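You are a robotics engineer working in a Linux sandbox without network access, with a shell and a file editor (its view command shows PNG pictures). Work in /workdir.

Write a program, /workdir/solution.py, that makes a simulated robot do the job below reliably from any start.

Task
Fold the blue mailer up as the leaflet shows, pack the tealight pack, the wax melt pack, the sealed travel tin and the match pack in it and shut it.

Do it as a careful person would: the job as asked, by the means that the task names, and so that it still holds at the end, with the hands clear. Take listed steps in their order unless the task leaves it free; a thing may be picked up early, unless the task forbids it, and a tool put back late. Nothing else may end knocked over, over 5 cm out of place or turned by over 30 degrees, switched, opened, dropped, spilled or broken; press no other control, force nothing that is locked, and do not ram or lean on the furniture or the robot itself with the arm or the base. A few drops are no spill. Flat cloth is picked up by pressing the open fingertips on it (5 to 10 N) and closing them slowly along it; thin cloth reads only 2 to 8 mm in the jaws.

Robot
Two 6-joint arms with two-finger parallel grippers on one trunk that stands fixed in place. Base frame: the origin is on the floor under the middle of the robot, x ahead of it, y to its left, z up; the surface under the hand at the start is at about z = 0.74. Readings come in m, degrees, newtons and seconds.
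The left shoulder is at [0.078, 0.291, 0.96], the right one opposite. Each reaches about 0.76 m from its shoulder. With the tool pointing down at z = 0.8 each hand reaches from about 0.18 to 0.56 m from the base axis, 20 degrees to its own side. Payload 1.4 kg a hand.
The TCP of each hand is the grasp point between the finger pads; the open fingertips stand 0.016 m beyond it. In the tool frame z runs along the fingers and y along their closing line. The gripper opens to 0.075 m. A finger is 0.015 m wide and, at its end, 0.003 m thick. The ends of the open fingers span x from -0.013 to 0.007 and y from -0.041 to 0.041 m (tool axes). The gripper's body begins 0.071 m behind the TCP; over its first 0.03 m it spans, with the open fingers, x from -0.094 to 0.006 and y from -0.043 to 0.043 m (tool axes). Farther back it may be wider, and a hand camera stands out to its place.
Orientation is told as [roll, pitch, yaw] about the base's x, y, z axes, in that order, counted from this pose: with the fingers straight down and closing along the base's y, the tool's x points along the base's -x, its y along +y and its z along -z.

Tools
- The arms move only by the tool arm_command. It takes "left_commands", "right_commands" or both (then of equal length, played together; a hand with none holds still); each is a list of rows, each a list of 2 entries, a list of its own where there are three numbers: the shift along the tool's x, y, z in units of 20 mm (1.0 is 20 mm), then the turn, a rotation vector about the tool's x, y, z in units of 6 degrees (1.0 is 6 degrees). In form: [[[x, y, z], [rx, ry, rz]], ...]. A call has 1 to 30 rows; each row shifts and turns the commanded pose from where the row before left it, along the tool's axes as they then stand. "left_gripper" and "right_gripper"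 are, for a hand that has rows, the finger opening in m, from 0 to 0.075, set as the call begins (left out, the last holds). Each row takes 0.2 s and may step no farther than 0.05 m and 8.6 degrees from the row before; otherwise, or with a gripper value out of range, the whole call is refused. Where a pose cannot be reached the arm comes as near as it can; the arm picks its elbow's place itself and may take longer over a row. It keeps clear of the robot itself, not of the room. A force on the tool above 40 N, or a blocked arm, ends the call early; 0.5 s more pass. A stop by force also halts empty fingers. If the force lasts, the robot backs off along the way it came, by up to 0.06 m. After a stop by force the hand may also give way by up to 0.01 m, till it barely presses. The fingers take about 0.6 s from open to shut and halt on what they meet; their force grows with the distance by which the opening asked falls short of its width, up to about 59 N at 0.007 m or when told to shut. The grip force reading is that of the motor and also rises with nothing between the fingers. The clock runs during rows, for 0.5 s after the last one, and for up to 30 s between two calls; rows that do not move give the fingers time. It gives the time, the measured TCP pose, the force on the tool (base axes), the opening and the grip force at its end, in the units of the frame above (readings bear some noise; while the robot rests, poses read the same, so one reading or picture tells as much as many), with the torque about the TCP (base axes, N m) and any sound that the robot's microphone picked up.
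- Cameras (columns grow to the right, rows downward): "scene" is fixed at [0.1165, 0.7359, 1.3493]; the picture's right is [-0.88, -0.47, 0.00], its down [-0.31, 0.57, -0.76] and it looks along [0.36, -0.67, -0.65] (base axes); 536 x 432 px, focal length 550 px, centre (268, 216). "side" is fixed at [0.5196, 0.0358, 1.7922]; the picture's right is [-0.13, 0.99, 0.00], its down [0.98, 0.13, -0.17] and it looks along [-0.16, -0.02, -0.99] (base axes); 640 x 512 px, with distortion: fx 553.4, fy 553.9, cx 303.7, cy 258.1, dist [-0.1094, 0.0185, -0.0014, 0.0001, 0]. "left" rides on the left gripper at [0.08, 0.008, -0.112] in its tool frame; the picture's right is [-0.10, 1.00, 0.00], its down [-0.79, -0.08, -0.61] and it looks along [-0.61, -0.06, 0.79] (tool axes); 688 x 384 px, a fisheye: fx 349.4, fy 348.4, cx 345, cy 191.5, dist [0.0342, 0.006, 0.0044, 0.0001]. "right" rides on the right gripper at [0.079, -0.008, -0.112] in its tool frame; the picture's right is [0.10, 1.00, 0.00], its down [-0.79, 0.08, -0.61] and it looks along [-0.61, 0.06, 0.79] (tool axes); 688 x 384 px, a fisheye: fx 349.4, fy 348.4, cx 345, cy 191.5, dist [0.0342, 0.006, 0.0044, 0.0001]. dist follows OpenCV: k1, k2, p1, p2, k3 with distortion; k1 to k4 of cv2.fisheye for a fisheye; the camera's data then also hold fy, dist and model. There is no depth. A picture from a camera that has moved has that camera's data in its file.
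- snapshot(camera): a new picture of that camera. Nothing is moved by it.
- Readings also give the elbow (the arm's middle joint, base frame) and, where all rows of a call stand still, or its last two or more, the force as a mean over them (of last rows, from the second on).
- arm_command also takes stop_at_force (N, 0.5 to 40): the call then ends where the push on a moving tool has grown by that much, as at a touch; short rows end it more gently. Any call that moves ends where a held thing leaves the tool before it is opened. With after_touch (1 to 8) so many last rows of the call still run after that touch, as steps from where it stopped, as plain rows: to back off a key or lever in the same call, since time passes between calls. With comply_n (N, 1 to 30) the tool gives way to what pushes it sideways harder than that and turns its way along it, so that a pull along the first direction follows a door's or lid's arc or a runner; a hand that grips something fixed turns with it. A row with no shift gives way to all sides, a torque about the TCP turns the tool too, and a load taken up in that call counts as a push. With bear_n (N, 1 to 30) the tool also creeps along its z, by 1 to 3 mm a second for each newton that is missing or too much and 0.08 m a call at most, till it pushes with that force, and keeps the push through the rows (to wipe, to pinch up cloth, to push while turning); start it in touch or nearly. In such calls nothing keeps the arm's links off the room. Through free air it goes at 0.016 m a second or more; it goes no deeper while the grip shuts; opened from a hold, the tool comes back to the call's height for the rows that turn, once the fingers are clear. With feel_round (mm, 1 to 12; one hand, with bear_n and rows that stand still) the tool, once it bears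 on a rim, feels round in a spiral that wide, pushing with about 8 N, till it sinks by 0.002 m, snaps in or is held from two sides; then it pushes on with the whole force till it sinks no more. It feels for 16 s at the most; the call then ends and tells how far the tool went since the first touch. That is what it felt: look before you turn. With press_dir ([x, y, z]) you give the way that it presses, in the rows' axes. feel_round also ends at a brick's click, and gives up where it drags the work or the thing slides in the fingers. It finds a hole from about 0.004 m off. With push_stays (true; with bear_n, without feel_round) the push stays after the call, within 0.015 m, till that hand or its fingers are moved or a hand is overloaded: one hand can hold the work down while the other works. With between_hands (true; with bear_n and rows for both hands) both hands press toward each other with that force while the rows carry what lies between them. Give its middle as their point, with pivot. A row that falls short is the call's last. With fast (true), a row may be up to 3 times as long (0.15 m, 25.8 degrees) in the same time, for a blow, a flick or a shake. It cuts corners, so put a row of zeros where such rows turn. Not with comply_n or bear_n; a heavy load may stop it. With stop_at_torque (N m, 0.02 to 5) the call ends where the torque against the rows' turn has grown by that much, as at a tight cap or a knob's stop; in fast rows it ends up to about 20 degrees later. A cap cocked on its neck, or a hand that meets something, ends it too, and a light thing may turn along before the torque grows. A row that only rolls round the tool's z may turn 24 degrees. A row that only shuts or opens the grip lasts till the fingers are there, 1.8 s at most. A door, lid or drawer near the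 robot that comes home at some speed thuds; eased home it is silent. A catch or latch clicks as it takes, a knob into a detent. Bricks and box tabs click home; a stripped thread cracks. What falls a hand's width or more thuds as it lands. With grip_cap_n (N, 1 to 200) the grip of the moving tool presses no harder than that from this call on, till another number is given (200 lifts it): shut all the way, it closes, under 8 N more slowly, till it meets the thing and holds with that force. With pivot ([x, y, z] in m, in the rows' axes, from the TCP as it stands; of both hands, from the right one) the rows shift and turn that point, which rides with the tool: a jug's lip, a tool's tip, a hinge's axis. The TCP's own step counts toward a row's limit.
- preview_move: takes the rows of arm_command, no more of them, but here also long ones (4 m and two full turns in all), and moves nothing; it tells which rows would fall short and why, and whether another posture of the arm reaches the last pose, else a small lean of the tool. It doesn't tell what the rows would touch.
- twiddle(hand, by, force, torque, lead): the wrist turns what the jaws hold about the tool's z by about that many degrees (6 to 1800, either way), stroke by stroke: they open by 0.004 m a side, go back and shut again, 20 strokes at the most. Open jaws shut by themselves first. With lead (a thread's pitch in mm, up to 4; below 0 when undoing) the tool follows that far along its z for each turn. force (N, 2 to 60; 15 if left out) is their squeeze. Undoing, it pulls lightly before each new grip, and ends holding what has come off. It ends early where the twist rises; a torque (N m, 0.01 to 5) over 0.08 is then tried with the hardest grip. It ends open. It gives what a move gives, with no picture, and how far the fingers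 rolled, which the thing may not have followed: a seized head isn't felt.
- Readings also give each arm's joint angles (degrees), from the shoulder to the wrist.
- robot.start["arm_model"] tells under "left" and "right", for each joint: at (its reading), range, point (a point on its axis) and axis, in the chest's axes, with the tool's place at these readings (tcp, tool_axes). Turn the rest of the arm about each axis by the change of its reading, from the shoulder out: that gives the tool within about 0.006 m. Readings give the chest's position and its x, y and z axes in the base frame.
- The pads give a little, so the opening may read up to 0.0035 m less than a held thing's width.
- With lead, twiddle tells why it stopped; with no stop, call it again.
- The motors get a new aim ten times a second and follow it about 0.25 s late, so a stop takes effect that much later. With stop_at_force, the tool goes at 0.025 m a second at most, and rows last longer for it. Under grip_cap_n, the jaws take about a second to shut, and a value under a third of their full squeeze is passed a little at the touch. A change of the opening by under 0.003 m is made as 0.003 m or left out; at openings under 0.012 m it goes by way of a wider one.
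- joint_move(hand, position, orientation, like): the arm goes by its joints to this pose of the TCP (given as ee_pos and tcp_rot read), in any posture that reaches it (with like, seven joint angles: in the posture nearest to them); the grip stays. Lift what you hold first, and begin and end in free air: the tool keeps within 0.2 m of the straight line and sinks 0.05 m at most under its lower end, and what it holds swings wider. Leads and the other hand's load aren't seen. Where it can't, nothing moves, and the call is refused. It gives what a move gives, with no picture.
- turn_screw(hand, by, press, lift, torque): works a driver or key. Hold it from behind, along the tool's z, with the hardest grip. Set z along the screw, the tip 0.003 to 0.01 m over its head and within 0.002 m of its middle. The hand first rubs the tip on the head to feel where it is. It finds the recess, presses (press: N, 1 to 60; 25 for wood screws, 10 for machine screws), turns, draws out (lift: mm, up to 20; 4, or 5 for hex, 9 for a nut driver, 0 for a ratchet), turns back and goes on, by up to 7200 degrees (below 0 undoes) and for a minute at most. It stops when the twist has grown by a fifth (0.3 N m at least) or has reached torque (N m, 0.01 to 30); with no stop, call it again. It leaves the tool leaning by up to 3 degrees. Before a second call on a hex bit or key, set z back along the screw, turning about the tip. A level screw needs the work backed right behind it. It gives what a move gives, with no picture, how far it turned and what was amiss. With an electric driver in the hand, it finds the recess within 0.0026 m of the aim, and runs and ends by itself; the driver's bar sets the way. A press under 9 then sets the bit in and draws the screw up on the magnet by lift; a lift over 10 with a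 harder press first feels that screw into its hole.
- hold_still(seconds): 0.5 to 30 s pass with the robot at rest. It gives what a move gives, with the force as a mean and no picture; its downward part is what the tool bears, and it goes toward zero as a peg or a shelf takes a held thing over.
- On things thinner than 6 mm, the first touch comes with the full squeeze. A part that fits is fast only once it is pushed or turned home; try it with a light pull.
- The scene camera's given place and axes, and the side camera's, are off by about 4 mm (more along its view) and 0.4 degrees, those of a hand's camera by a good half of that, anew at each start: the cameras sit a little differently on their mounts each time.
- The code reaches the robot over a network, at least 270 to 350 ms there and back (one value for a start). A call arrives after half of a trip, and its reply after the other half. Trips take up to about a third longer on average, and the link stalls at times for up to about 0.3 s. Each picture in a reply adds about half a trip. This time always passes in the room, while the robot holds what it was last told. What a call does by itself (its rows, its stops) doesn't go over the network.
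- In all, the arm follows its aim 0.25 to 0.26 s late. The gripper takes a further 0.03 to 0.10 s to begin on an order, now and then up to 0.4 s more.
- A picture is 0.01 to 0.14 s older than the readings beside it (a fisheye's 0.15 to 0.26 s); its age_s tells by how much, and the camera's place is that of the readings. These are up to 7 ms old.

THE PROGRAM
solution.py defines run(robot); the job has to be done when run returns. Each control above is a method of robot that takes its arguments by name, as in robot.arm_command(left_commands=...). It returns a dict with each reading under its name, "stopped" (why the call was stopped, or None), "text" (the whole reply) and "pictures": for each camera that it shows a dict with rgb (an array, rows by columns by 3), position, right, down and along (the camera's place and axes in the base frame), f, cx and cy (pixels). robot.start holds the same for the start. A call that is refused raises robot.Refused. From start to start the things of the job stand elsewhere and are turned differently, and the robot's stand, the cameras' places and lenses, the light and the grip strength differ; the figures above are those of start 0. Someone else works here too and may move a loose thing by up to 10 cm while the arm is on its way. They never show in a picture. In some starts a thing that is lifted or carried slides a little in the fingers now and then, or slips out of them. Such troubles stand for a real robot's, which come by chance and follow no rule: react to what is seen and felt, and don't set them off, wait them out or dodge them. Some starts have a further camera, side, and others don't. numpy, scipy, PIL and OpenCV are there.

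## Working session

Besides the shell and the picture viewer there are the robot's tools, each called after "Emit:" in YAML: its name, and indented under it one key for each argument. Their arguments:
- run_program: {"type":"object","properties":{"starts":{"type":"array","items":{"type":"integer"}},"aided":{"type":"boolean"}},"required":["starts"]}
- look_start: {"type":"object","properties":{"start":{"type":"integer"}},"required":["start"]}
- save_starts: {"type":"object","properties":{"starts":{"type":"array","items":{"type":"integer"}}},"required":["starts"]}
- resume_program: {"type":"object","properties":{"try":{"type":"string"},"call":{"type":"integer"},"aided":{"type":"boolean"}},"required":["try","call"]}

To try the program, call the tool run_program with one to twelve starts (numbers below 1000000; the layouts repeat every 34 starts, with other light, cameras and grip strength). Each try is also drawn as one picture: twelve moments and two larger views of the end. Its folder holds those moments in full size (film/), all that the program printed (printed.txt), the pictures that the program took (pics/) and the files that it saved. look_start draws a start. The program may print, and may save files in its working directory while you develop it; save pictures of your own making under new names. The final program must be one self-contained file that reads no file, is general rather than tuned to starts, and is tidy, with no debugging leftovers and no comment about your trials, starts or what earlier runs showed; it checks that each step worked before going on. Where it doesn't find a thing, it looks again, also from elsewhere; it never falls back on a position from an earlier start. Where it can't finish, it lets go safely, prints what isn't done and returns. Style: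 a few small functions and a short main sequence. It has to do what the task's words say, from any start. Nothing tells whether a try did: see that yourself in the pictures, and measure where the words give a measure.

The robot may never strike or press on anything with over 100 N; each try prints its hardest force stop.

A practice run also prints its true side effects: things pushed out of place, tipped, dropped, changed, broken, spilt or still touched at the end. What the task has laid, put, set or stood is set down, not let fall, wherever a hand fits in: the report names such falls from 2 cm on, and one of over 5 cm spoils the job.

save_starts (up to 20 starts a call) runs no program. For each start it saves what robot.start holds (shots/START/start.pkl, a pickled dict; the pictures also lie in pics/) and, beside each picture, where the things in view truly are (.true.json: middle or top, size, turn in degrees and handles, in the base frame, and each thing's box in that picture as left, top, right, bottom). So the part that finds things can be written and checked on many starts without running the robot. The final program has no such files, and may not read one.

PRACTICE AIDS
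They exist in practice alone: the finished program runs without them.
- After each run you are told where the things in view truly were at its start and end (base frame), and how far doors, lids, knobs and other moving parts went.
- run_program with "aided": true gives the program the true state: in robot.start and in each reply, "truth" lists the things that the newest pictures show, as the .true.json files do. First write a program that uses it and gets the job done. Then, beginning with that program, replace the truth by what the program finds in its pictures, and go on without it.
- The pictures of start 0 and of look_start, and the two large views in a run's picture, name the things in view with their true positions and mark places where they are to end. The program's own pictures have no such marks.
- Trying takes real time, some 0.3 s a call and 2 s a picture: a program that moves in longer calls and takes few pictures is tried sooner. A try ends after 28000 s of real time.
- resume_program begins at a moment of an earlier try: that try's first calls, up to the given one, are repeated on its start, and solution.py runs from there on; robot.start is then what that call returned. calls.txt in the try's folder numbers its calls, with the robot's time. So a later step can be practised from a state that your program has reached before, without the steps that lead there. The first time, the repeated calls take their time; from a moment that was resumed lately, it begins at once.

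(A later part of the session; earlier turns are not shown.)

Emit:
resume_program:
  try: "069_start22"
  call: 458
  aided: true

```text
start 22: the program ran to its end; ended at 842 s after 20 calls; force stops 0; side effects: sampler box lid is still touched; picture: runs/072_start22/film.png
truly, at the start (base frame, m): blue mailer middle [0.482, -0.111, 0.741], turned 40.0 degrees; tealight pack middle [0.39, 0.343, 0.749], turned -53.0 degrees; blue mailer inside top [0.479, -0.108, 0.743], turned 40.0 degrees; wax melt pack middle [0.536, 0.276, 0.749], turned 137.0 degrees; sealed travel tin middle [0.385, -0.356, 0.75], turned -143.0 degrees; match pack middle [0.662, -0.305, 0.748], turned 161.0 degrees; blue mailer tuck flap middle [0.316, 0.085, 0.741], turned to -0.0 degrees (shut 90.0, open 0.0); blue mailer lid middle [0.369, 0.022, 0.741], turned to -0.0 degrees (shut 90.0, open 0.0); blue mailer right lid wing middle [0.447, 0.09, 0.741], turned to 0.0 degrees (shut 90.0, open 0.0); blue mailer left lid wing middle [0.289, -0.044, 0.741], turned to 0.0 degrees (shut 90.0, open 0.0); blue mailer back wall middle [0.425, -0.044, 0.741], turned to -0.0 degrees (shut 90.0, open 0.0); blue mailer left back ear middle [0.337, -0.12, 0.741], turned to 0.0 degrees (shut 90.0, open 0.0); blue mailer left inner wall middle [0.339, -0.232, 0.741], turned to 0.0 degrees (shut 90.0, open 0.0); blue mailer right back ear middle [0.514, 0.03, 0.741], turned to 0.0 degrees (shut 90.0, open 0.0); blue mailer left wall top middle [0.364, -0.211, 0.741], turned to 0.0 degrees (shut 90.0, open 0.0); blue mailer left outer wall middle [0.388, -0.19, 0.741], turned to -0.0 degrees (shut 90.0, open 0.0)
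truly, at the end (base frame, m): blue mailer middle [0.413, 0.008, 0.741], turned -93.0 degrees; blue mailer tuck flap middle [0.357, 0.01, 0.789], turned to 97.6 degrees (shut 90.0, open 0.0); blue mailer lid middle [0.413, 0.008, 0.807], turned to 81.0 degrees (shut 90.0, open 0.0); blue mailer front wall middle [0.354, 0.011, 0.77], turned to 90.1 degrees (shut 90.0, open 0.0); blue mailer left lid wing middle [0.413, 0.089, 0.786], turned to 91.7 degrees (shut 90.0, open 0.0); blue mailer left wall top middle [0.417, 0.098, 0.8], turned to 80.7 degrees (shut 90.0, open 0.0); blue mailer left front ear middle [0.384, 0.099, 0.769], turned to 89.5 degrees (shut 90.0, open 0.0); blue mailer right lid wing middle [0.405, -0.073, 0.786], turned to 91.2 degrees (shut 90.0, open 0.0); blue mailer left inner wall middle [0.417, 0.094, 0.772], turned to 98.5 degrees (shut 90.0, open 0.0); blue mailer right wall top middle [0.408, -0.082, 0.8], turned to 82.4 degrees (shut 90.0, open 0.0); blue mailer left outer wall middle [0.417, 0.101, 0.771], turned to 89.6 degrees (shut 90.0, open 0.0); blue mailer back wall middle [0.471, 0.005, 0.771], turned to 91.3 degrees (shut 90.0, open 0.0); blue mailer right inner wall middle [0.409, -0.078, 0.772], turned to 96.8 degrees (shut 90.0, open 0.0); blue mailer right outer wall middle [0.408, -0.086, 0.771], turned to 89.6 degrees (shut 90.0, open 0.0); blue votive cup middle [0.39, -0.51, 0.766], turned -90.0 degrees; white votive cup middle [0.49, -0.51, 0.766], turned -90.0 degrees
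truly, parts that move: blue mailer tuck flap turns from 90 (shut) to 0 (open) degrees: -0 at the start, -0 to 121.4 on the way, 97.6 at the end; blue mailer lid turns from 90 (shut) to 0 (open) degrees: -0 at the start, -1.1 to 81 on the way, 81 at the end; blue mailer right lid wing turns from 90 (shut) to 0 (open) degrees: 0 at the start, 0 to 91.2 on the way, 91.2 at the end; blue mailer left lid wing turns from 90 (shut) to 0 (open) degrees: 0 at the start, 0 to 91.7 on the way, 91.7 at the end; blue mailer back wall turns from 90 (shut) to 0 (open) degrees: -0 at the start, -0 to 91.3 on the way, 91.3 at the end; blue mailer left back ear turns from 90 (shut) to 0 (open) degrees: 0 at the start, 0 to 89.5 on the way, 89.5 at the end; blue mailer left inner wall turns from 90 (shut) to 0 (open) degrees: 0 at the start, 0 to 98.5 on the way, 98.5 at the end; blue mailer right back ear turns from 90 (shut) to 0 (open) degrees: 0 at the start, 0 to 0 on the way, 0 at the end
resumed None 458 clock 812.5 812.5 ee off 0.0002
474 [0.413, 0.008, 0.741] -93.0 0 [81.0, 97.6] [[445, 39, 752], [394, 40, 752]]
END 839.5
```

```bash
cd /workdir; ls; wc -l src/*; grep '!!' runs/071_start18/log.txt | cut -c1-220 | head -30
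```

```text
__pycache__
old
pics
runs
shots
solution.py
src
start0
tools
view
   99 src/base.py
   56 src/blank.py
  133 src/dev.py
  246 src/fold.py
  181 src/items.py
  206 src/lid.py
   39 src/main.py
   67 src/pack.py
  245 src/rig.py
  273 src/see.py
  174 src/sides.py
  153 src/turn.py
  154 src/walls.py
 2026 total
 245.9 c137 !! push_front_wall/hold  left hand out of reach, approached as far as the arm can: row 12 (row 12: the arm would meet the robot's body; short by 0.009 m and 1.0 degrees)
 251.3 c137 !! WITHDRAW a hand could not get to its place
 254.9 c141 !! attempt/withdraw stopped in row 4 (left hand): the force on the tool passed its limit at 40 N (the readings are from after the stop); the commanded pose is now the measured one
 294.2 c163 !! push_front_wall/hold  left hand out of reach, approached as far as the arm can: row 12 (row 12: the arm would meet the robot's body; short by 0.011 m and 1.0 degrees)
 299.5 c163 !! WITHDRAW a hand could not get to its place
 344.6 c189 !! push_front_wall/hold  left hand out of reach, approached as far as the arm can: row 11 (row 11: the arm would meet the robot's body; short by 0.004 m and 1.0 degrees)
 349.9 c189 !! WITHDRAW a hand could not get to its place
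 394.9 c215 !! push_front_wall/hold  left hand out of reach, approached as far as the arm can: row 11 (row 11: the arm would meet the robot's body; short by 0.007 m and 1.0 degrees)
 400.1 c215 !! WITHDRAW a hand could not get to its place
```

```bash
cd /workdir; cat src/walls.py
```

```text
from turn import *


def crack_lid(job, push):
    """Lifts the flat lid by a finger's friction on the tuck flap's edge, till its crease keeps a slight bend."""
    arc = Arc(job, 'lid', (0, 283, 1), aim(-90, 0, 14), panel='tuck', pad=14, tuck=6)
    edge = np.array([0, 283.0, 0])
    job.work([job.spot(edge + (0, 12, 50), arc.axes, arc.pad)], grip=28, **TRAVEL)
    job.hold((0, 100), aim(-90, -5, -12), 8.5)
    job.work([job.spot(edge + out * Y, arc.axes, arc.pad, (0, -inward, -down)) for out, inward, down in ((10, 0, 0), (9, 0, 4), (0, 1, 4), (0, push, 3))], step=0.008)
    job.work([arc.spot(a, min(a / 20, 1) * 1.2, push) for a in (6, 12, 18, 24, 30)], step=0.008, wait=1)
    job.work([arc.spot(18, 1, push - 1), arc.spot(8, 0, push / 2), arc.spot(6), arc.spot(6, shift=(0, 25, 10))], step=0.008)
    job.let_go(30)
    job.expect(5, lid=7, tuck=2)
    job.look()


def lid_gapes(job):
    return job.on_panel('tuck', (0, 283, 0))[2] > 10


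def from_behind(angle):
    return aim(-90, 0, np.interp(angle, (50, 100, 150), (62, 50, 35)))


def hold_base(job):
    if not job.holding:
        job.hold((0, -24), aim(-90, -5, -52), 9, above=30)


def swing_lid_up(job):
    """Slides the closed fingers in under the lid and swings it up, so that the back wall follows."""
    hold_base(job)
    bend = job.angle('lid')
    job.work([job.spot((0, y, z), aim(-90, 0, 45)) for y, z in ((313, 28), (293, 3), (273, 3), (265, 33))], grip=0, step=0.015)
    way = [(10, 'tuck', 271, 10), (30, 'tuck', 271, 15), (50, 'tuck', 268, 18), (62, 'lid', 215, 15), (72, 'lid', 170, 10)]
    job.work([Arc(job, 'back', (0, y, -2), aim(-90, 0, 50), panel, lid=bend + give, tuck=3).spot(a, 120 / (y - 59)) for a, panel, y, give in way], step=0.015)
    arc = Arc(job, 'back', (0, 160, -2), from_behind, 'lid', lid=bend + 9)
    job.sweep(arc, 72, 115, 1.5, stride=22)
    job.work([arc.spot(a) for a in (100, 80, 60, 40)], step=0.015)
    job.expect(back=55)


def push_back_wall(job, end, limit):
    """Pushes the back wall over so far that it springs back to upright."""
    arc, behind = Arc(job, 'back', (0, 109, -2), from_behind), job.spot((0, 200, 70), aim(-90, 0, 45))
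    if not job.holding:
        job.fly({job.worker: behind[0]}, 0)
        hold_base(job)
    start = min(job.angle('back') - 13, 65)
    job.work([arc.spot(start)], step=0.015)
    job.sweep(arc, start, end, 1.5, stride=18, limit=limit)
    job.rig.pause(6)
    job.work([arc.spot(a, max(0, (a - 100) / 10)) for a in (135, 120, 100, 85)] + [behind], step=0.015)
    job.let_go(30)
    job.help([job.spot((30, -190, 70), aim(-90, 0, -40))], **TRAVEL)
    job.expect(25, back=80)
    job.expect(8, lid=-2)
    job.expect(10, bearL=-22, bearR=-22)
    job.look(0.006)


def lid_side(job):
    """The hand on whose side the lid lies while the mailer stands sideways."""
    return 'L' if np.cos(job.room.sideways[2]) > 0 else 'R'


def raise_back(job):
    job.sides(lid_side(job), -SIGN[lid_side(job)])
    for push in (7, 9, 6, 11):
        if not lid_gapes(job):
            crack_lid(job, push)
    if not lid_gapes(job):
        raise Failed('the lid does not lift')
    if job.angle('back') < 50:
        swing_lid_up(job)
    for end, limit in ((146, 20.5), (151, 23), (156, 26)):
        if job.angle('back') < 85:
            push_back_wall(job, end, limit)
    if job.angle('back') < 80:
        raise Failed('the back wall does not stand')


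def tipped(job, degrees, depth):
    """A hand astride the tuck flap of the tipped mailer, with its fingertips that far down the flap."""
    return job.spot(job.on_panel('tuck', (0, 283 - depth, 1), base=degrees), turn(X, -degrees * 0.6) @ aim(-90, -40, 0))


def slip_under_front(job, rod):
    """Tips the mailer backward by its lid, lays the closed fingers under the front wall and lowers it onto them.
    The tipping finger creeps down the tuck flap, so that its friction keeps the mailer from sliding."""
    job.help([tipped(job, 0, -32)], **TRAVEL)
    job.help([tipped(job, a, 14 + 0.6 * a) for a in (0, 10, 20, 30, 40)], step=0.015)
    job.work([job.spot((68, y, z), rod) for y, z in ((-149, 43), (-129, 3), (-92, 3))], grip=0, deg=8)
    job.help([tipped(job, a, 46 - 0.2 * a) for a in (30, 20, 10, 6)] + [tipped(job, 6, -32)], step=0.015)
    job.expect(5, base=7)
    job.doubt(3, 'front', 'lid')
    job.doubt(6, 'back')


def push_front_wall(job):
    """Pushes the front wall over so far that it springs back to upright."""
    arc = Arc(job, 'front', (68, -105, -2), lambda a: aim(np.interp(a, (20, 80), (-90, -82)), np.interp(a, (20, 80), (0, 16)), -45))
    start, ahead = max(20, job.angle('front') - 12), job.spot((60, -170, 70), arc.axes(0))
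    job.help([job.spot((0, 170, 260), aim(-90, -40, 10))], grip=45, **TRAVEL)
    if start > 20:
        job.work([ahead, arc.spot(start, shift=-30 * Y)], grip=0, **TRAVEL)
    else:
        slip_under_front(job, arc.axes(0))
    job.help([job.spot((-40, 40, 265), aim(-90, -35, 0)), job.spot((-50, 0, 200), aim(-100, -25, -5))], grip=0, **TRAVEL)
    job.hold((-20, 21), aim(-97, -17, -7), 18, above=90)
    lifted = job.angle('front') + 3 * job.angle('base')
    job.expect(0.05, base=0)
    if lifted < 7:
        raise Failed('the finger is not under the front wall')
    job.sweep(arc, start, 130, 5, stride=30)
    job.sweep(arc, 130, 147, 6, 2)
    job.work([arc.spot(a, max(0, (a - 100) / 10)) for a in (135, 120, 100, 85)] + [ahead], step=0.015)
    job.let_go(90)
    job.expect(25, front=80)
    job.expect(8, fearL=-8, fearR=-8)
    job.look()


def raise_front(job):
    job.sides(OTHER[lid_side(job)], -SIGN[lid_side(job)])
    if job.angle('front') < 68:
        push_front_wall(job)
    if job.angle('front') < 60:
        raise Failed('the front wall does not stand')


def carry(job, goal):
    """Drags the pinched mailer to a new place."""
    T, _, P = job.holding
    way = route(job, goal)
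    moves = [lying(place) @ np.linalg.inv(job.belief.place()) for place in way]
    job.holding = moves[-1] @ T, np.zeros(3), apply(moves[-1], P)
    job.help([raised(move @ T, 8) for move in moves] + [job.holding], step=0.015)
    job.belief.reset('place', way[-1], (0.006, 0.006, 0.05))


def face_robot(job):
    """Sets the mailer in the middle with its front wall toward the robot, unless it stands so."""
    if (abs(route(job, NEARER)[-1] - job.belief.get('place')) < (0.015, 0.015, 0.05)).all():
        return
    job.park(job.worker)
    grasps = [((x, -58, 36 if job.packed else 25), aim(-90, out, back)) for x, out, back in ((-30, -20, 0), (-10, -8, 0), (-45, -30, 0), (-45, -30, 10), (0, 0, 0))]
    job.pinch(*next((g for g in grasps if job.rig.hands[job.helper].reaches(job.spot(*g)[0])), grasps[0]))
    carry(job, NEARER)
    job.let_go(60, grip=40)
    if not job.latched:
        job.expect(8, front=82)
    job.look()
```

```bash
cd /workdir; cat src/base.py src/blank.py src/rig.py
```

```text
import re
from contextlib import suppress

import numpy as np
import cv2
from scipy.optimize import least_squares
from scipy.spatial.transform import Rotation as Rot

DOWN = np.diag([-1.0, 1.0, -1.0])


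def unit(v):
    v = np.asarray(v, float)
    return v / np.linalg.norm(v)


def turn(axis, degrees):
    return cv2.Rodrigues(unit(axis) * np.radians(degrees))[0]


def pose(p, R=np.eye(3)):
    T = np.eye(4)
    T[:3, :3], T[:3, 3] = R, p
    return T


def apply(T, P):
    return np.asarray(P, float) @ T[:3, :3].T + T[:3, 3]


def rpy(r, p, y):
    return Rot.from_euler('xyz', [r, p, y], degrees=True).as_matrix() @ DOWN


def rotvec(R):
    return Rot.from_matrix(R).as_rotvec()


def blend(A, B, s):
    w = rotvec(A[:3, :3].T @ B[:3, :3])
    return pose(A[:3, 3] + s * (B[:3, 3] - A[:3, 3]), A[:3, :3] @ Rot.from_rotvec(s * w).as_matrix())


def apart(A, B):
    return np.linalg.norm(A[:3, 3] - B[:3, 3]), np.degrees(np.linalg.norm(rotvec(A[:3, :3].T @ B[:3, :3])))


class Kin:
    def __init__(self, model, chest):
        use = [0, 1, 3, 4, 5, 6]
        self.at = np.radians(np.array(model['at'])[use])
        self.lo, self.hi = np.radians(np.array(model['range'])[use]).T
        self.point = np.array(model['point'])[use] + chest
        self.axis = np.array([unit(a) for a in np.array(model['axis'])[use]])
        R = Rot.from_matrix(np.array(model['tool_axes']).T).as_matrix()
        self.tool = pose(np.array(model['tcp']) + chest, R)
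        self.K = [np.cross(np.eye(3), a) for a in self.axis]

    def fk(self, q):
        R, t, pts, axes = np.eye(3), np.zeros(3), [], []
        for K, a, p, d in zip(self.K, self.axis, self.point, q - self.at):
            pts.append(R @ p + t)
            axes.append(R @ a)
            J = np.eye(3) + np.sin(d) * K + (1 - np.cos(d)) * K @ K
            t, R = t + R @ (p - J @ p), R @ J
        return pose(t, R) @ self.tool, np.array(pts), np.array(axes)

    def jac(self, q):
        T, pts, axes = self.fk(q)
        return T, np.vstack([np.cross(axes, T[:3, 3] - pts).T, axes.T])

    def ik(self, T, q=None):
        q = self.at.copy() if q is None else q.copy()
        for _ in range(60):
            F, J = self.jac(q)
            e = np.r_[T[:3, 3] - F[:3, 3], cv2.Rodrigues(T[:3, :3] @ F[:3, :3].T)[0].ravel()]
            if np.abs(e).max() < 2e-5:
                return q, np.degrees(min((q - self.lo).min(), (self.hi - q).min()))
            d = J.T @ np.linalg.solve(J @ J.T + 1e-4 * np.eye(6), e)
            q = np.clip(q + d * min(1, 0.4 / np.abs(d).max()), self.lo - 0.7, self.hi + 0.7)
        return q, -99.0


def project(p, P):
    d = np.asarray(P, float) - np.asarray(p['position'])
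    x, y, z = d @ np.asarray(p['right']), d @ np.asarray(p['down']), d @ np.asarray(p['along'])
    if p.get('model') == 'fisheye':
        r = np.hypot(x, y) + 1e-12
        t, k = np.arctan2(r, z), p['dist']
        t = t * (1 + k[0] * t ** 2 + k[1] * t ** 4 + k[2] * t ** 6 + k[3] * t ** 8)
        u, v = x / r * t, y / r * t
    else:
        u, v = x / z, y / z
        if 'dist' in p:
            k1, k2, p1, p2, k3 = p['dist']
            r2 = u * u + v * v
            g = 1 + k1 * r2 + k2 * r2 ** 2 + k3 * r2 ** 3
            u, v = u * g + 2 * p1 * u * v + p2 * (r2 + 2 * u * u), v * g + p1 * (r2 + 2 * v * v) + 2 * p2 * u * v
    return np.stack([p['cx'] + p['f'] * u, p['cy'] + p.get('fy', p['f']) * v], -1)
from base import *

TABLE = 0.74
CARD = 0.0025
TIN = 'sealed travel tin'
ITEMS = {'tealight pack': (82, 42, 19), 'wax melt pack': (75, 40, 18), TIN: (50, 50, 21), 'match pack': (56, 36, 17)}


def mirrored(points):
    return points + [(-x, y) for x, y in points[::-1]]


def build_panels():
    """name -> (parent, point on the crease, its axis, outline) in mm, in the flat blank's frame; the base tips about its back edge."""
    X, Y = np.array([1.0, 0, 0]), np.array([0, 1.0, 0])
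    panels = {
        'base': (None, (0, 59), -X, mirrored([(93, -59), (93, 59)])),
        'front': ('base', (0, -59), -X, mirrored([(0, -106), (6, -108), (9, -112), (10, -116.5), (90, -116.5), (90, -59)])),
        'back': ('base', (0, 59), X, mirrored([(90, 59), (90, 117)])),
        'lid': ('back', (0, 117), X, mirrored([(82, 117), (82, 231.4)])),
        'tuck': ('lid', (0, 231.4), X, mirrored([(77.5, 231.4), (77.5, 264), (75, 273), (69, 280), (60, 283)])),
    }
    ear = [(90, 62), (140, 62), (145, 66), (145, 98), (121, 112), (90, 115)]
    for side, s in (('L', -1), ('R', 1)):
        parts = {
            'outer': ('base', 93.2, [(93.2, -59.5), (151.2, -59.5), (151.2, 59.5), (93.2, 59.5)]),
            'top': ('outer' + side, 151.2, [(151.2, -55.5), (158, -55.5), (158, 55.5), (151.2, 55.5)]),
            'inner': ('top' + side, 158, [(158, -55.5), (214, -52.5), (214, 52.5), (158, 55.5)]),
            'fear': ('front', 90, [(x, -y) for x, y in ear[::-1]]),
            'bear': ('back', 90, ear),
            'wing': ('lid', 82, [(82, 120), (92, 122), (103, 129), (113, 139), (122, 152), (131, 168), (131, 207), (82, 225)]),
        }
        for name, (parent, x, outline) in parts.items():
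            panels[name + side] = (parent, (s * x, 0), -s * Y, [(s * u, v) for u, v in outline][::s])
    return panels


PANELS = build_panels()


def crease_pose(name, angle):
    _, point, axis, _ = PANELS[name]
    R, p = turn(axis, angle), np.array([*point, CARD * 500]) / 1000
    return pose(p - R @ p, R)


def panel_pose(name, angles):
    parent = PANELS[name][0]
    return (panel_pose(parent, angles) if parent else np.eye(4)) @ crease_pose(name, angles[name])


def panel_poses(angles):
    poses = {}
    for name, (parent, *_) in PANELS.items():
        poses[name] = poses.get(parent, np.eye(4)) @ crease_pose(name, angles.get(name, 0.0))
    return poses
from see import *

SPRING = np.array([80, 80, 80, 10, 10, 10.0])
FLEX = np.array([0.31, 0.07, 0.03, 0.04, 0.1, 0.11])
APEX = np.array([[0.007, -0.0385, 0.0133], [0.007, 0.0385, 0.0133]])
HULL = np.array([(x, y, z) for x in (-94, 7) for y in (-45, 45) for z in (-71, -100)] + [(x, y, z) for x in (70, 102) for y in (-20, 20) for z in (-105, -135)]) / 1000
OPEN_HULL = np.vstack([HULL, [(x, y, -0.055) for x in (-0.08, 0.007) for y in (-0.067, 0.067)]])
FINGER = np.array([(x, y, z) for z, slant, thick in ((17, -7, 3), (-30, -52, 17), (-75, -94, 32)) for x in (slant, 8) for y in (-1, thick)])
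NAME = {'L': 'left', 'R': 'right'}
FOLDS = list(PANELS)


class Failed(Exception):
    """A step has not worked."""


class Belief:
    """A Gaussian over the arms' and cameras' errors, the mailer's place and its fold angles."""
    ARM = [0.05] * 6 + [0.004] * 3 + [0.008] * 3
    CAMERA = [0.004, 0.004, 0.007] + [0.007] * 3
    PARTS = dict(place=[0.02, 0.02, 0.1], **{name: [0.05] for name in FOLDS},
                 left=ARM, right=ARM, scene=CAMERA, side=CAMERA, jitter=[0.0006] * 3 + [0.002] * 3)
    COARSE = np.array([0.005, 0.005, 0.04] + [3.5] * len(FOLDS) + [0.03] * 42)

    def __init__(self):
        ends = np.cumsum([len(v) for v in self.PARTS.values()])
        self.index = {k: np.arange(e - len(v), e) for (k, v), e in zip(self.PARTS.items(), ends)}
        self.x = np.zeros(ends[-1])
        self.cov = np.diag(np.concatenate(list(self.PARTS.values())) ** 2)

    def get(self, name, x=None):
        return (self.x if x is None else x)[self.index[name]]

    def reset(self, name, value, spread):
        i = self.index[name]
        self.x[i], self.cov[i], self.cov[:, i] = value, 0, 0
        self.cov[i, i] = np.square(spread)

    def loosen(self, name, spread):
        i = self.index[name]
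        self.cov[i, i] += np.square(spread)

    def place(self, x=None):
        return lying(self.get('place', x))

    def angles(self, x=None):
        return {name: float(self.get(name, x)[0]) for name in FOLDS}

    def frames(self, x=None):
        return frames_of(self.place(x), self.angles(x))

    def settle(self, views, free, spread):
        """A coarse fit, by silhouettes, of what is too uncertain for its edges to be found."""
        maps, steps = [card_map(view(self.x)) for _, view in views], np.eye(len(self.x))[free] * spread

        def score(z):
            x = self.x + z @ steps
            frames = self.frames(x)
            return sum(cover(view(x), shown, frames) for (_, view), shown in zip(views, maps)) / 40 - z @ z / 2
        z = np.zeros(len(free))
        for way in np.eye(len(free)):
            z = max((z + way * v for v in np.linspace(-3, 3, 13)), key=score)
        return self.x + climb(score, z, np.full(len(free), 0.4), 2)[1] @ steps

    def update(self, views, reaches=(14, 8, 4, 2)):
        """Fits the belief to views: (camera, function from the state to the posed picture). Gives the count of matched edge points."""
        self.reset('jitter', 0, self.PARTS['jitter'])
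        sigma = np.sqrt(np.diag(self.cov))
        parts = {camera for camera, _ in views} | {'jitter', 'place'} | {f for f in FOLDS if sigma[self.index[f]] > 0.1}
        active = np.sort(np.concatenate([self.index[k] for k in parts]))
        prior = np.linalg.inv(self.cov / np.outer(sigma, sigma))
        alone = sigma / np.sqrt(np.diag(prior))
        free = active[alone[active] > self.COARSE[active]]
        x = self.settle(views, free, alone) if len(free) else self.x.copy()
        for reach in reaches:
            frames = self.frames(x)
            found = [(view, find_edges(view(x), frames, reach)) for _, view in views]
            found = [(view, e) for view, e in found if e]
            if not found:
                return 0

            def misfit(x):
                frames = self.frames(x)
                return np.concatenate([edge_misfit(view(x), frames, e) for view, e in found])
            r0, x0 = misfit(x), x.copy()
            J = np.zeros((len(r0), len(x)))
            for i in active:
                J[:, i] = (misfit(x + np.eye(len(x))[i] * sigma[i] * 0.01) - r0) * 100
            for scale in np.geomspace(reach / 2, max(0.5, reach / 8), 8):
                r = r0 + J @ ((x - x0) / sigma)
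                w = 0.25 / (1 + (r / scale) ** 2) ** 2 / max(1, scale) ** 2
                H = J.T @ (J * w[:, None]) + prior
                x = x - sigma * np.linalg.solve(H, J.T @ (w * r) + prior @ ((x - self.x) / sigma))
        self.x, self.cov = x, np.linalg.inv(H) * np.outer(sigma, sigma)
        return int((abs(misfit(x)) < 1.2).sum())

    def agreement(self, views):
        """The share of the mailer's silhouette that shows blue, less the share that shows the table."""
        pics, frames = [view(self.x) for _, view in views], self.frames()
        maps = [card_map(pic) for pic in pics]
        return sum(cover(p, m, frames) for p, m in zip(pics, maps)) / (sum(cover(p, abs(m), frames) for p, m in zip(pics, maps)) + 1)


class Hand:
    """One arm: turns true poses and forces into commands, and readings into true poses and forces."""

    def __init__(self, rig, side):
        start = rig.robot.start
        self.rig, self.name = rig, NAME[side]
        self.kin = Kin(start['arm_model'][self.name], np.array(start['chest position']))
        self.cmd = self.read()
        self.mount = np.linalg.inv(self.cmd) @ camera_pose(start['pictures'][self.name])
        self.shift = np.zeros(3)

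    def reading(self, key):
        return self.rig.last[self.name + '_' + key]

    def opening(self):
        return self.reading('grip_width') * 1000

    def read(self):
        return pose(self.reading('ee_pos'), rpy(*self.reading('tcp_rot')))

    def solve(self, T):
        q, room = self.kin.ik(T, np.radians(self.reading('joint angles'))[[0, 1, 3, 4, 5, 6]])
        if room < -20 and apart(self.kin.fk(q)[0], T)[0] > 0.004:
            raise Failed('the %s hand cannot reach that far' % self.name)
        return q

    def reaches(self, T, hull=OPEN_HULL):
        """Whether the arm can stand at T, with some room to its joints' ends, to its full stretch and to the robot's body."""
        spare = 0.006 * self.rig.mishaps
        hull, farther = apply(T, hull) - spare, pose((0.015 + spare) * unit(T[:3, 3] - self.kin.point[0])) @ T
        return ((hull[:, 0] > 0.175) | (hull[:, 2] > 0.888)).all() and self.kin.ik(T)[1] > 8 and self.kin.ik(farther)[1] > 0

    def bent(self, read):
        q = self.solve(read)
        return q + FLEX * (q - self.solve(self.cmd))

    def corrected(self, q, x=None):
        e = self.rig.belief.get(self.name, x)
        T = self.kin.fk(q + e[:6])[0]
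        return pose(T[:3, 3] + e[6:9], cv2.Rodrigues(e[9:])[0] @ T[:3, :3])

    def true(self):
        return self.corrected(self.bent(self.read()))

    def command(self, T, *loads):
        """The command under which the tool stands at T while it exerts the loads: force, point, force, point ..."""
        e = self.rig.belief.get(self.name)
        q = self.solve(pose(T[:3, 3] - e[6:9], cv2.Rodrigues(-e[9:])[0] @ T[:3, :3]))
        wrench = sum((np.r_[force, np.cross(point - T[:3, 3], force)] for force, point in zip(loads[::2], loads[1::2])), np.zeros(6))
        sprung = self.kin.jac(q)[1].T @ wrench / SPRING
        sprung /= max(1, np.degrees(abs(sprung).max()) / 12.3)
        return self.kin.fk(q - e[:6] + (1 + FLEX) * sprung)[0]

    def push(self):
        """The force that the fingertips exert, from how far the joints are sprung."""
        q = self.solve(self.read())
        T, J = self.kin.jac(q)
        A = J[:3].T + np.cross(J[3:].T, T[:3, :3] @ [0, 0, 0.015])
        return np.linalg.lstsq(A / SPRING[:, None], self.solve(self.cmd) - q, rcond=None)[0]

    def view(self, pic):
        q = self.bent(camera_pose(pic) @ np.linalg.inv(self.mount))
        belief, mount = self.rig.belief, pose(-self.shift) @ self.mount
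        pic = dict(pic, fingers=[project(posed(pic, mount), (FINGER + (0, self.opening() / 2, 0)) * (1, s, 1) / 1000) for s in (-1, 1)])
        return lambda x: posed(pic, self.corrected(q, x) @ twist(belief.get('jitter', x)) @ mount)

    def tip_shift(self, pic):
        """Where the open fingertips stand in the hand camera's picture, as a shift of the tool."""
        pic = posed(pic, self.mount)
        tips = [find_tip(pic, uv) for uv in project(pic, APEX)]
        if any(t is None for t in tips):
            return None
        fit = least_squares(lambda m: (project(pic, APEX + m / 1000) - tips).ravel(), np.zeros(3))
        return fit.x / 1000 if abs(fit.fun).max() < 1.5 else None


class Rig:
    """Both arms and the cameras."""

    def __init__(self, robot):
        self.robot, self.last, self.belief = robot, robot.start, Belief()
        self.clicks = self.mishaps = 0
        self.hands = {side: Hand(self, side) for side in 'LR'}
        self.fixed = [camera for camera in ('scene', 'side') if camera in robot.start['pictures']]

    def play(self, ways, grip, options):
        """One call along commanded poses. If card or an item slips from the jaws, it goes on from there."""
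        call = dict(options)
        for side, way in ways.items():
            steps = [np.linalg.inv(A) @ B for A, B in zip([self.hands[side].cmd] + way, way)]
            call[NAME[side] + '_commands'] = [[(D[:3, 3] / 0.02).tolist(), (np.degrees(rotvec(D[:3, :3])) / 6).tolist()] for D in steps]
            if side in grip:
                call[NAME[side] + '_gripper'] = float(np.clip(grip[side] / 1000, 0, 0.075))
        self.last = self.robot.arm_command(**call)
        stopped = self.last['stopped']
        self.clicks += sum(line.count('click') for line in self.last['text'].split('\n') if line.startswith('heard'))
        for side, way in ways.items():
            self.hands[side].cmd = self.hands[side].read() if stopped else way[-1]
        if stopped and 'left the tool' in stopped:
            row = int(re.search(r'\d+', stopped).group())
            self.send({side: way[row - 1:] for side, way in ways.items()}, grip=grip)
        elif stopped or 'out of reach' in self.last['text']:
            raise Failed(stopped or 'a hand could not get to its place')

    def send(self, paths, step=0.02, deg=6.0, grip=None, wait=0, **options):
        """Plays the commanded poses of both hands together, in rows of at most step and deg; grip is in mm."""
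        grip = grip or {}
        paths = {h: [self.hands[h].cmd] + paths.get(h, []) for h in {*paths, *grip}}
        n = max(2, *map(len, paths.values()))
        paths = {h: p + p[-1:] * (n - len(p)) for h, p in paths.items()}
        ways = {h: [] for h in paths}
        for i in range(1, n):
            gaps = [apart(p[i - 1], p[i]) for p in paths.values()]
            k = max(1, *(int(np.ceil(max(d / step, a / deg) - 1e-6)) for d, a in gaps))
            for h, p in paths.items():
                ways[h] += [blend(p[i - 1], p[i], (j + 1) / k) for j in range(k)]
        ways = {h: w + w[-1:] * wait for h, w in ways.items()}
        for first in range(0, max(map(len, ways.values())), 30):
            self.play({h: way[first:first + 30] for h, way in ways.items()}, grip, options)

    def move(self, **options):
        """Moves the hands (L=, R=) through true poses; a tuple adds the force to push with there."""
        paths = {h: options.pop(h) for h in 'LR' if h in options}
        paths = {h: p if isinstance(p, list) else [p] for h, p in paths.items()}
        self.send({h: [self.hands[h].command(*(a if isinstance(a, tuple) else (a,))) for a in p] for h, p in paths.items()}, **options)

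    def pause(self, seconds):
        self.last = self.robot.hold_still(seconds=seconds)

    def jump(self, side, T):
        """Goes to T by the joints, which also puts an end to any doubt about the commanded pose."""
        hand = self.hands[side]
        angles = Rot.from_matrix(T[:3, :3] @ DOWN).as_euler('xyz', degrees=True)
        self.last = self.robot.joint_move(hand=hand.name, position=T[:3, 3].tolist(), orientation=angles.tolist())
        hand.cmd = hand.read() if self.last['stopped'] else T

    def view(self, camera):
        pic = self.robot.snapshot(camera=camera)['pictures'][camera]
        for hand in self.hands.values():
            if hand.name == camera:
                return camera, hand.view(pic)
        return camera, lambda x: posed(pic, camera_pose(pic) @ twist(self.belief.get(camera, x)))
```

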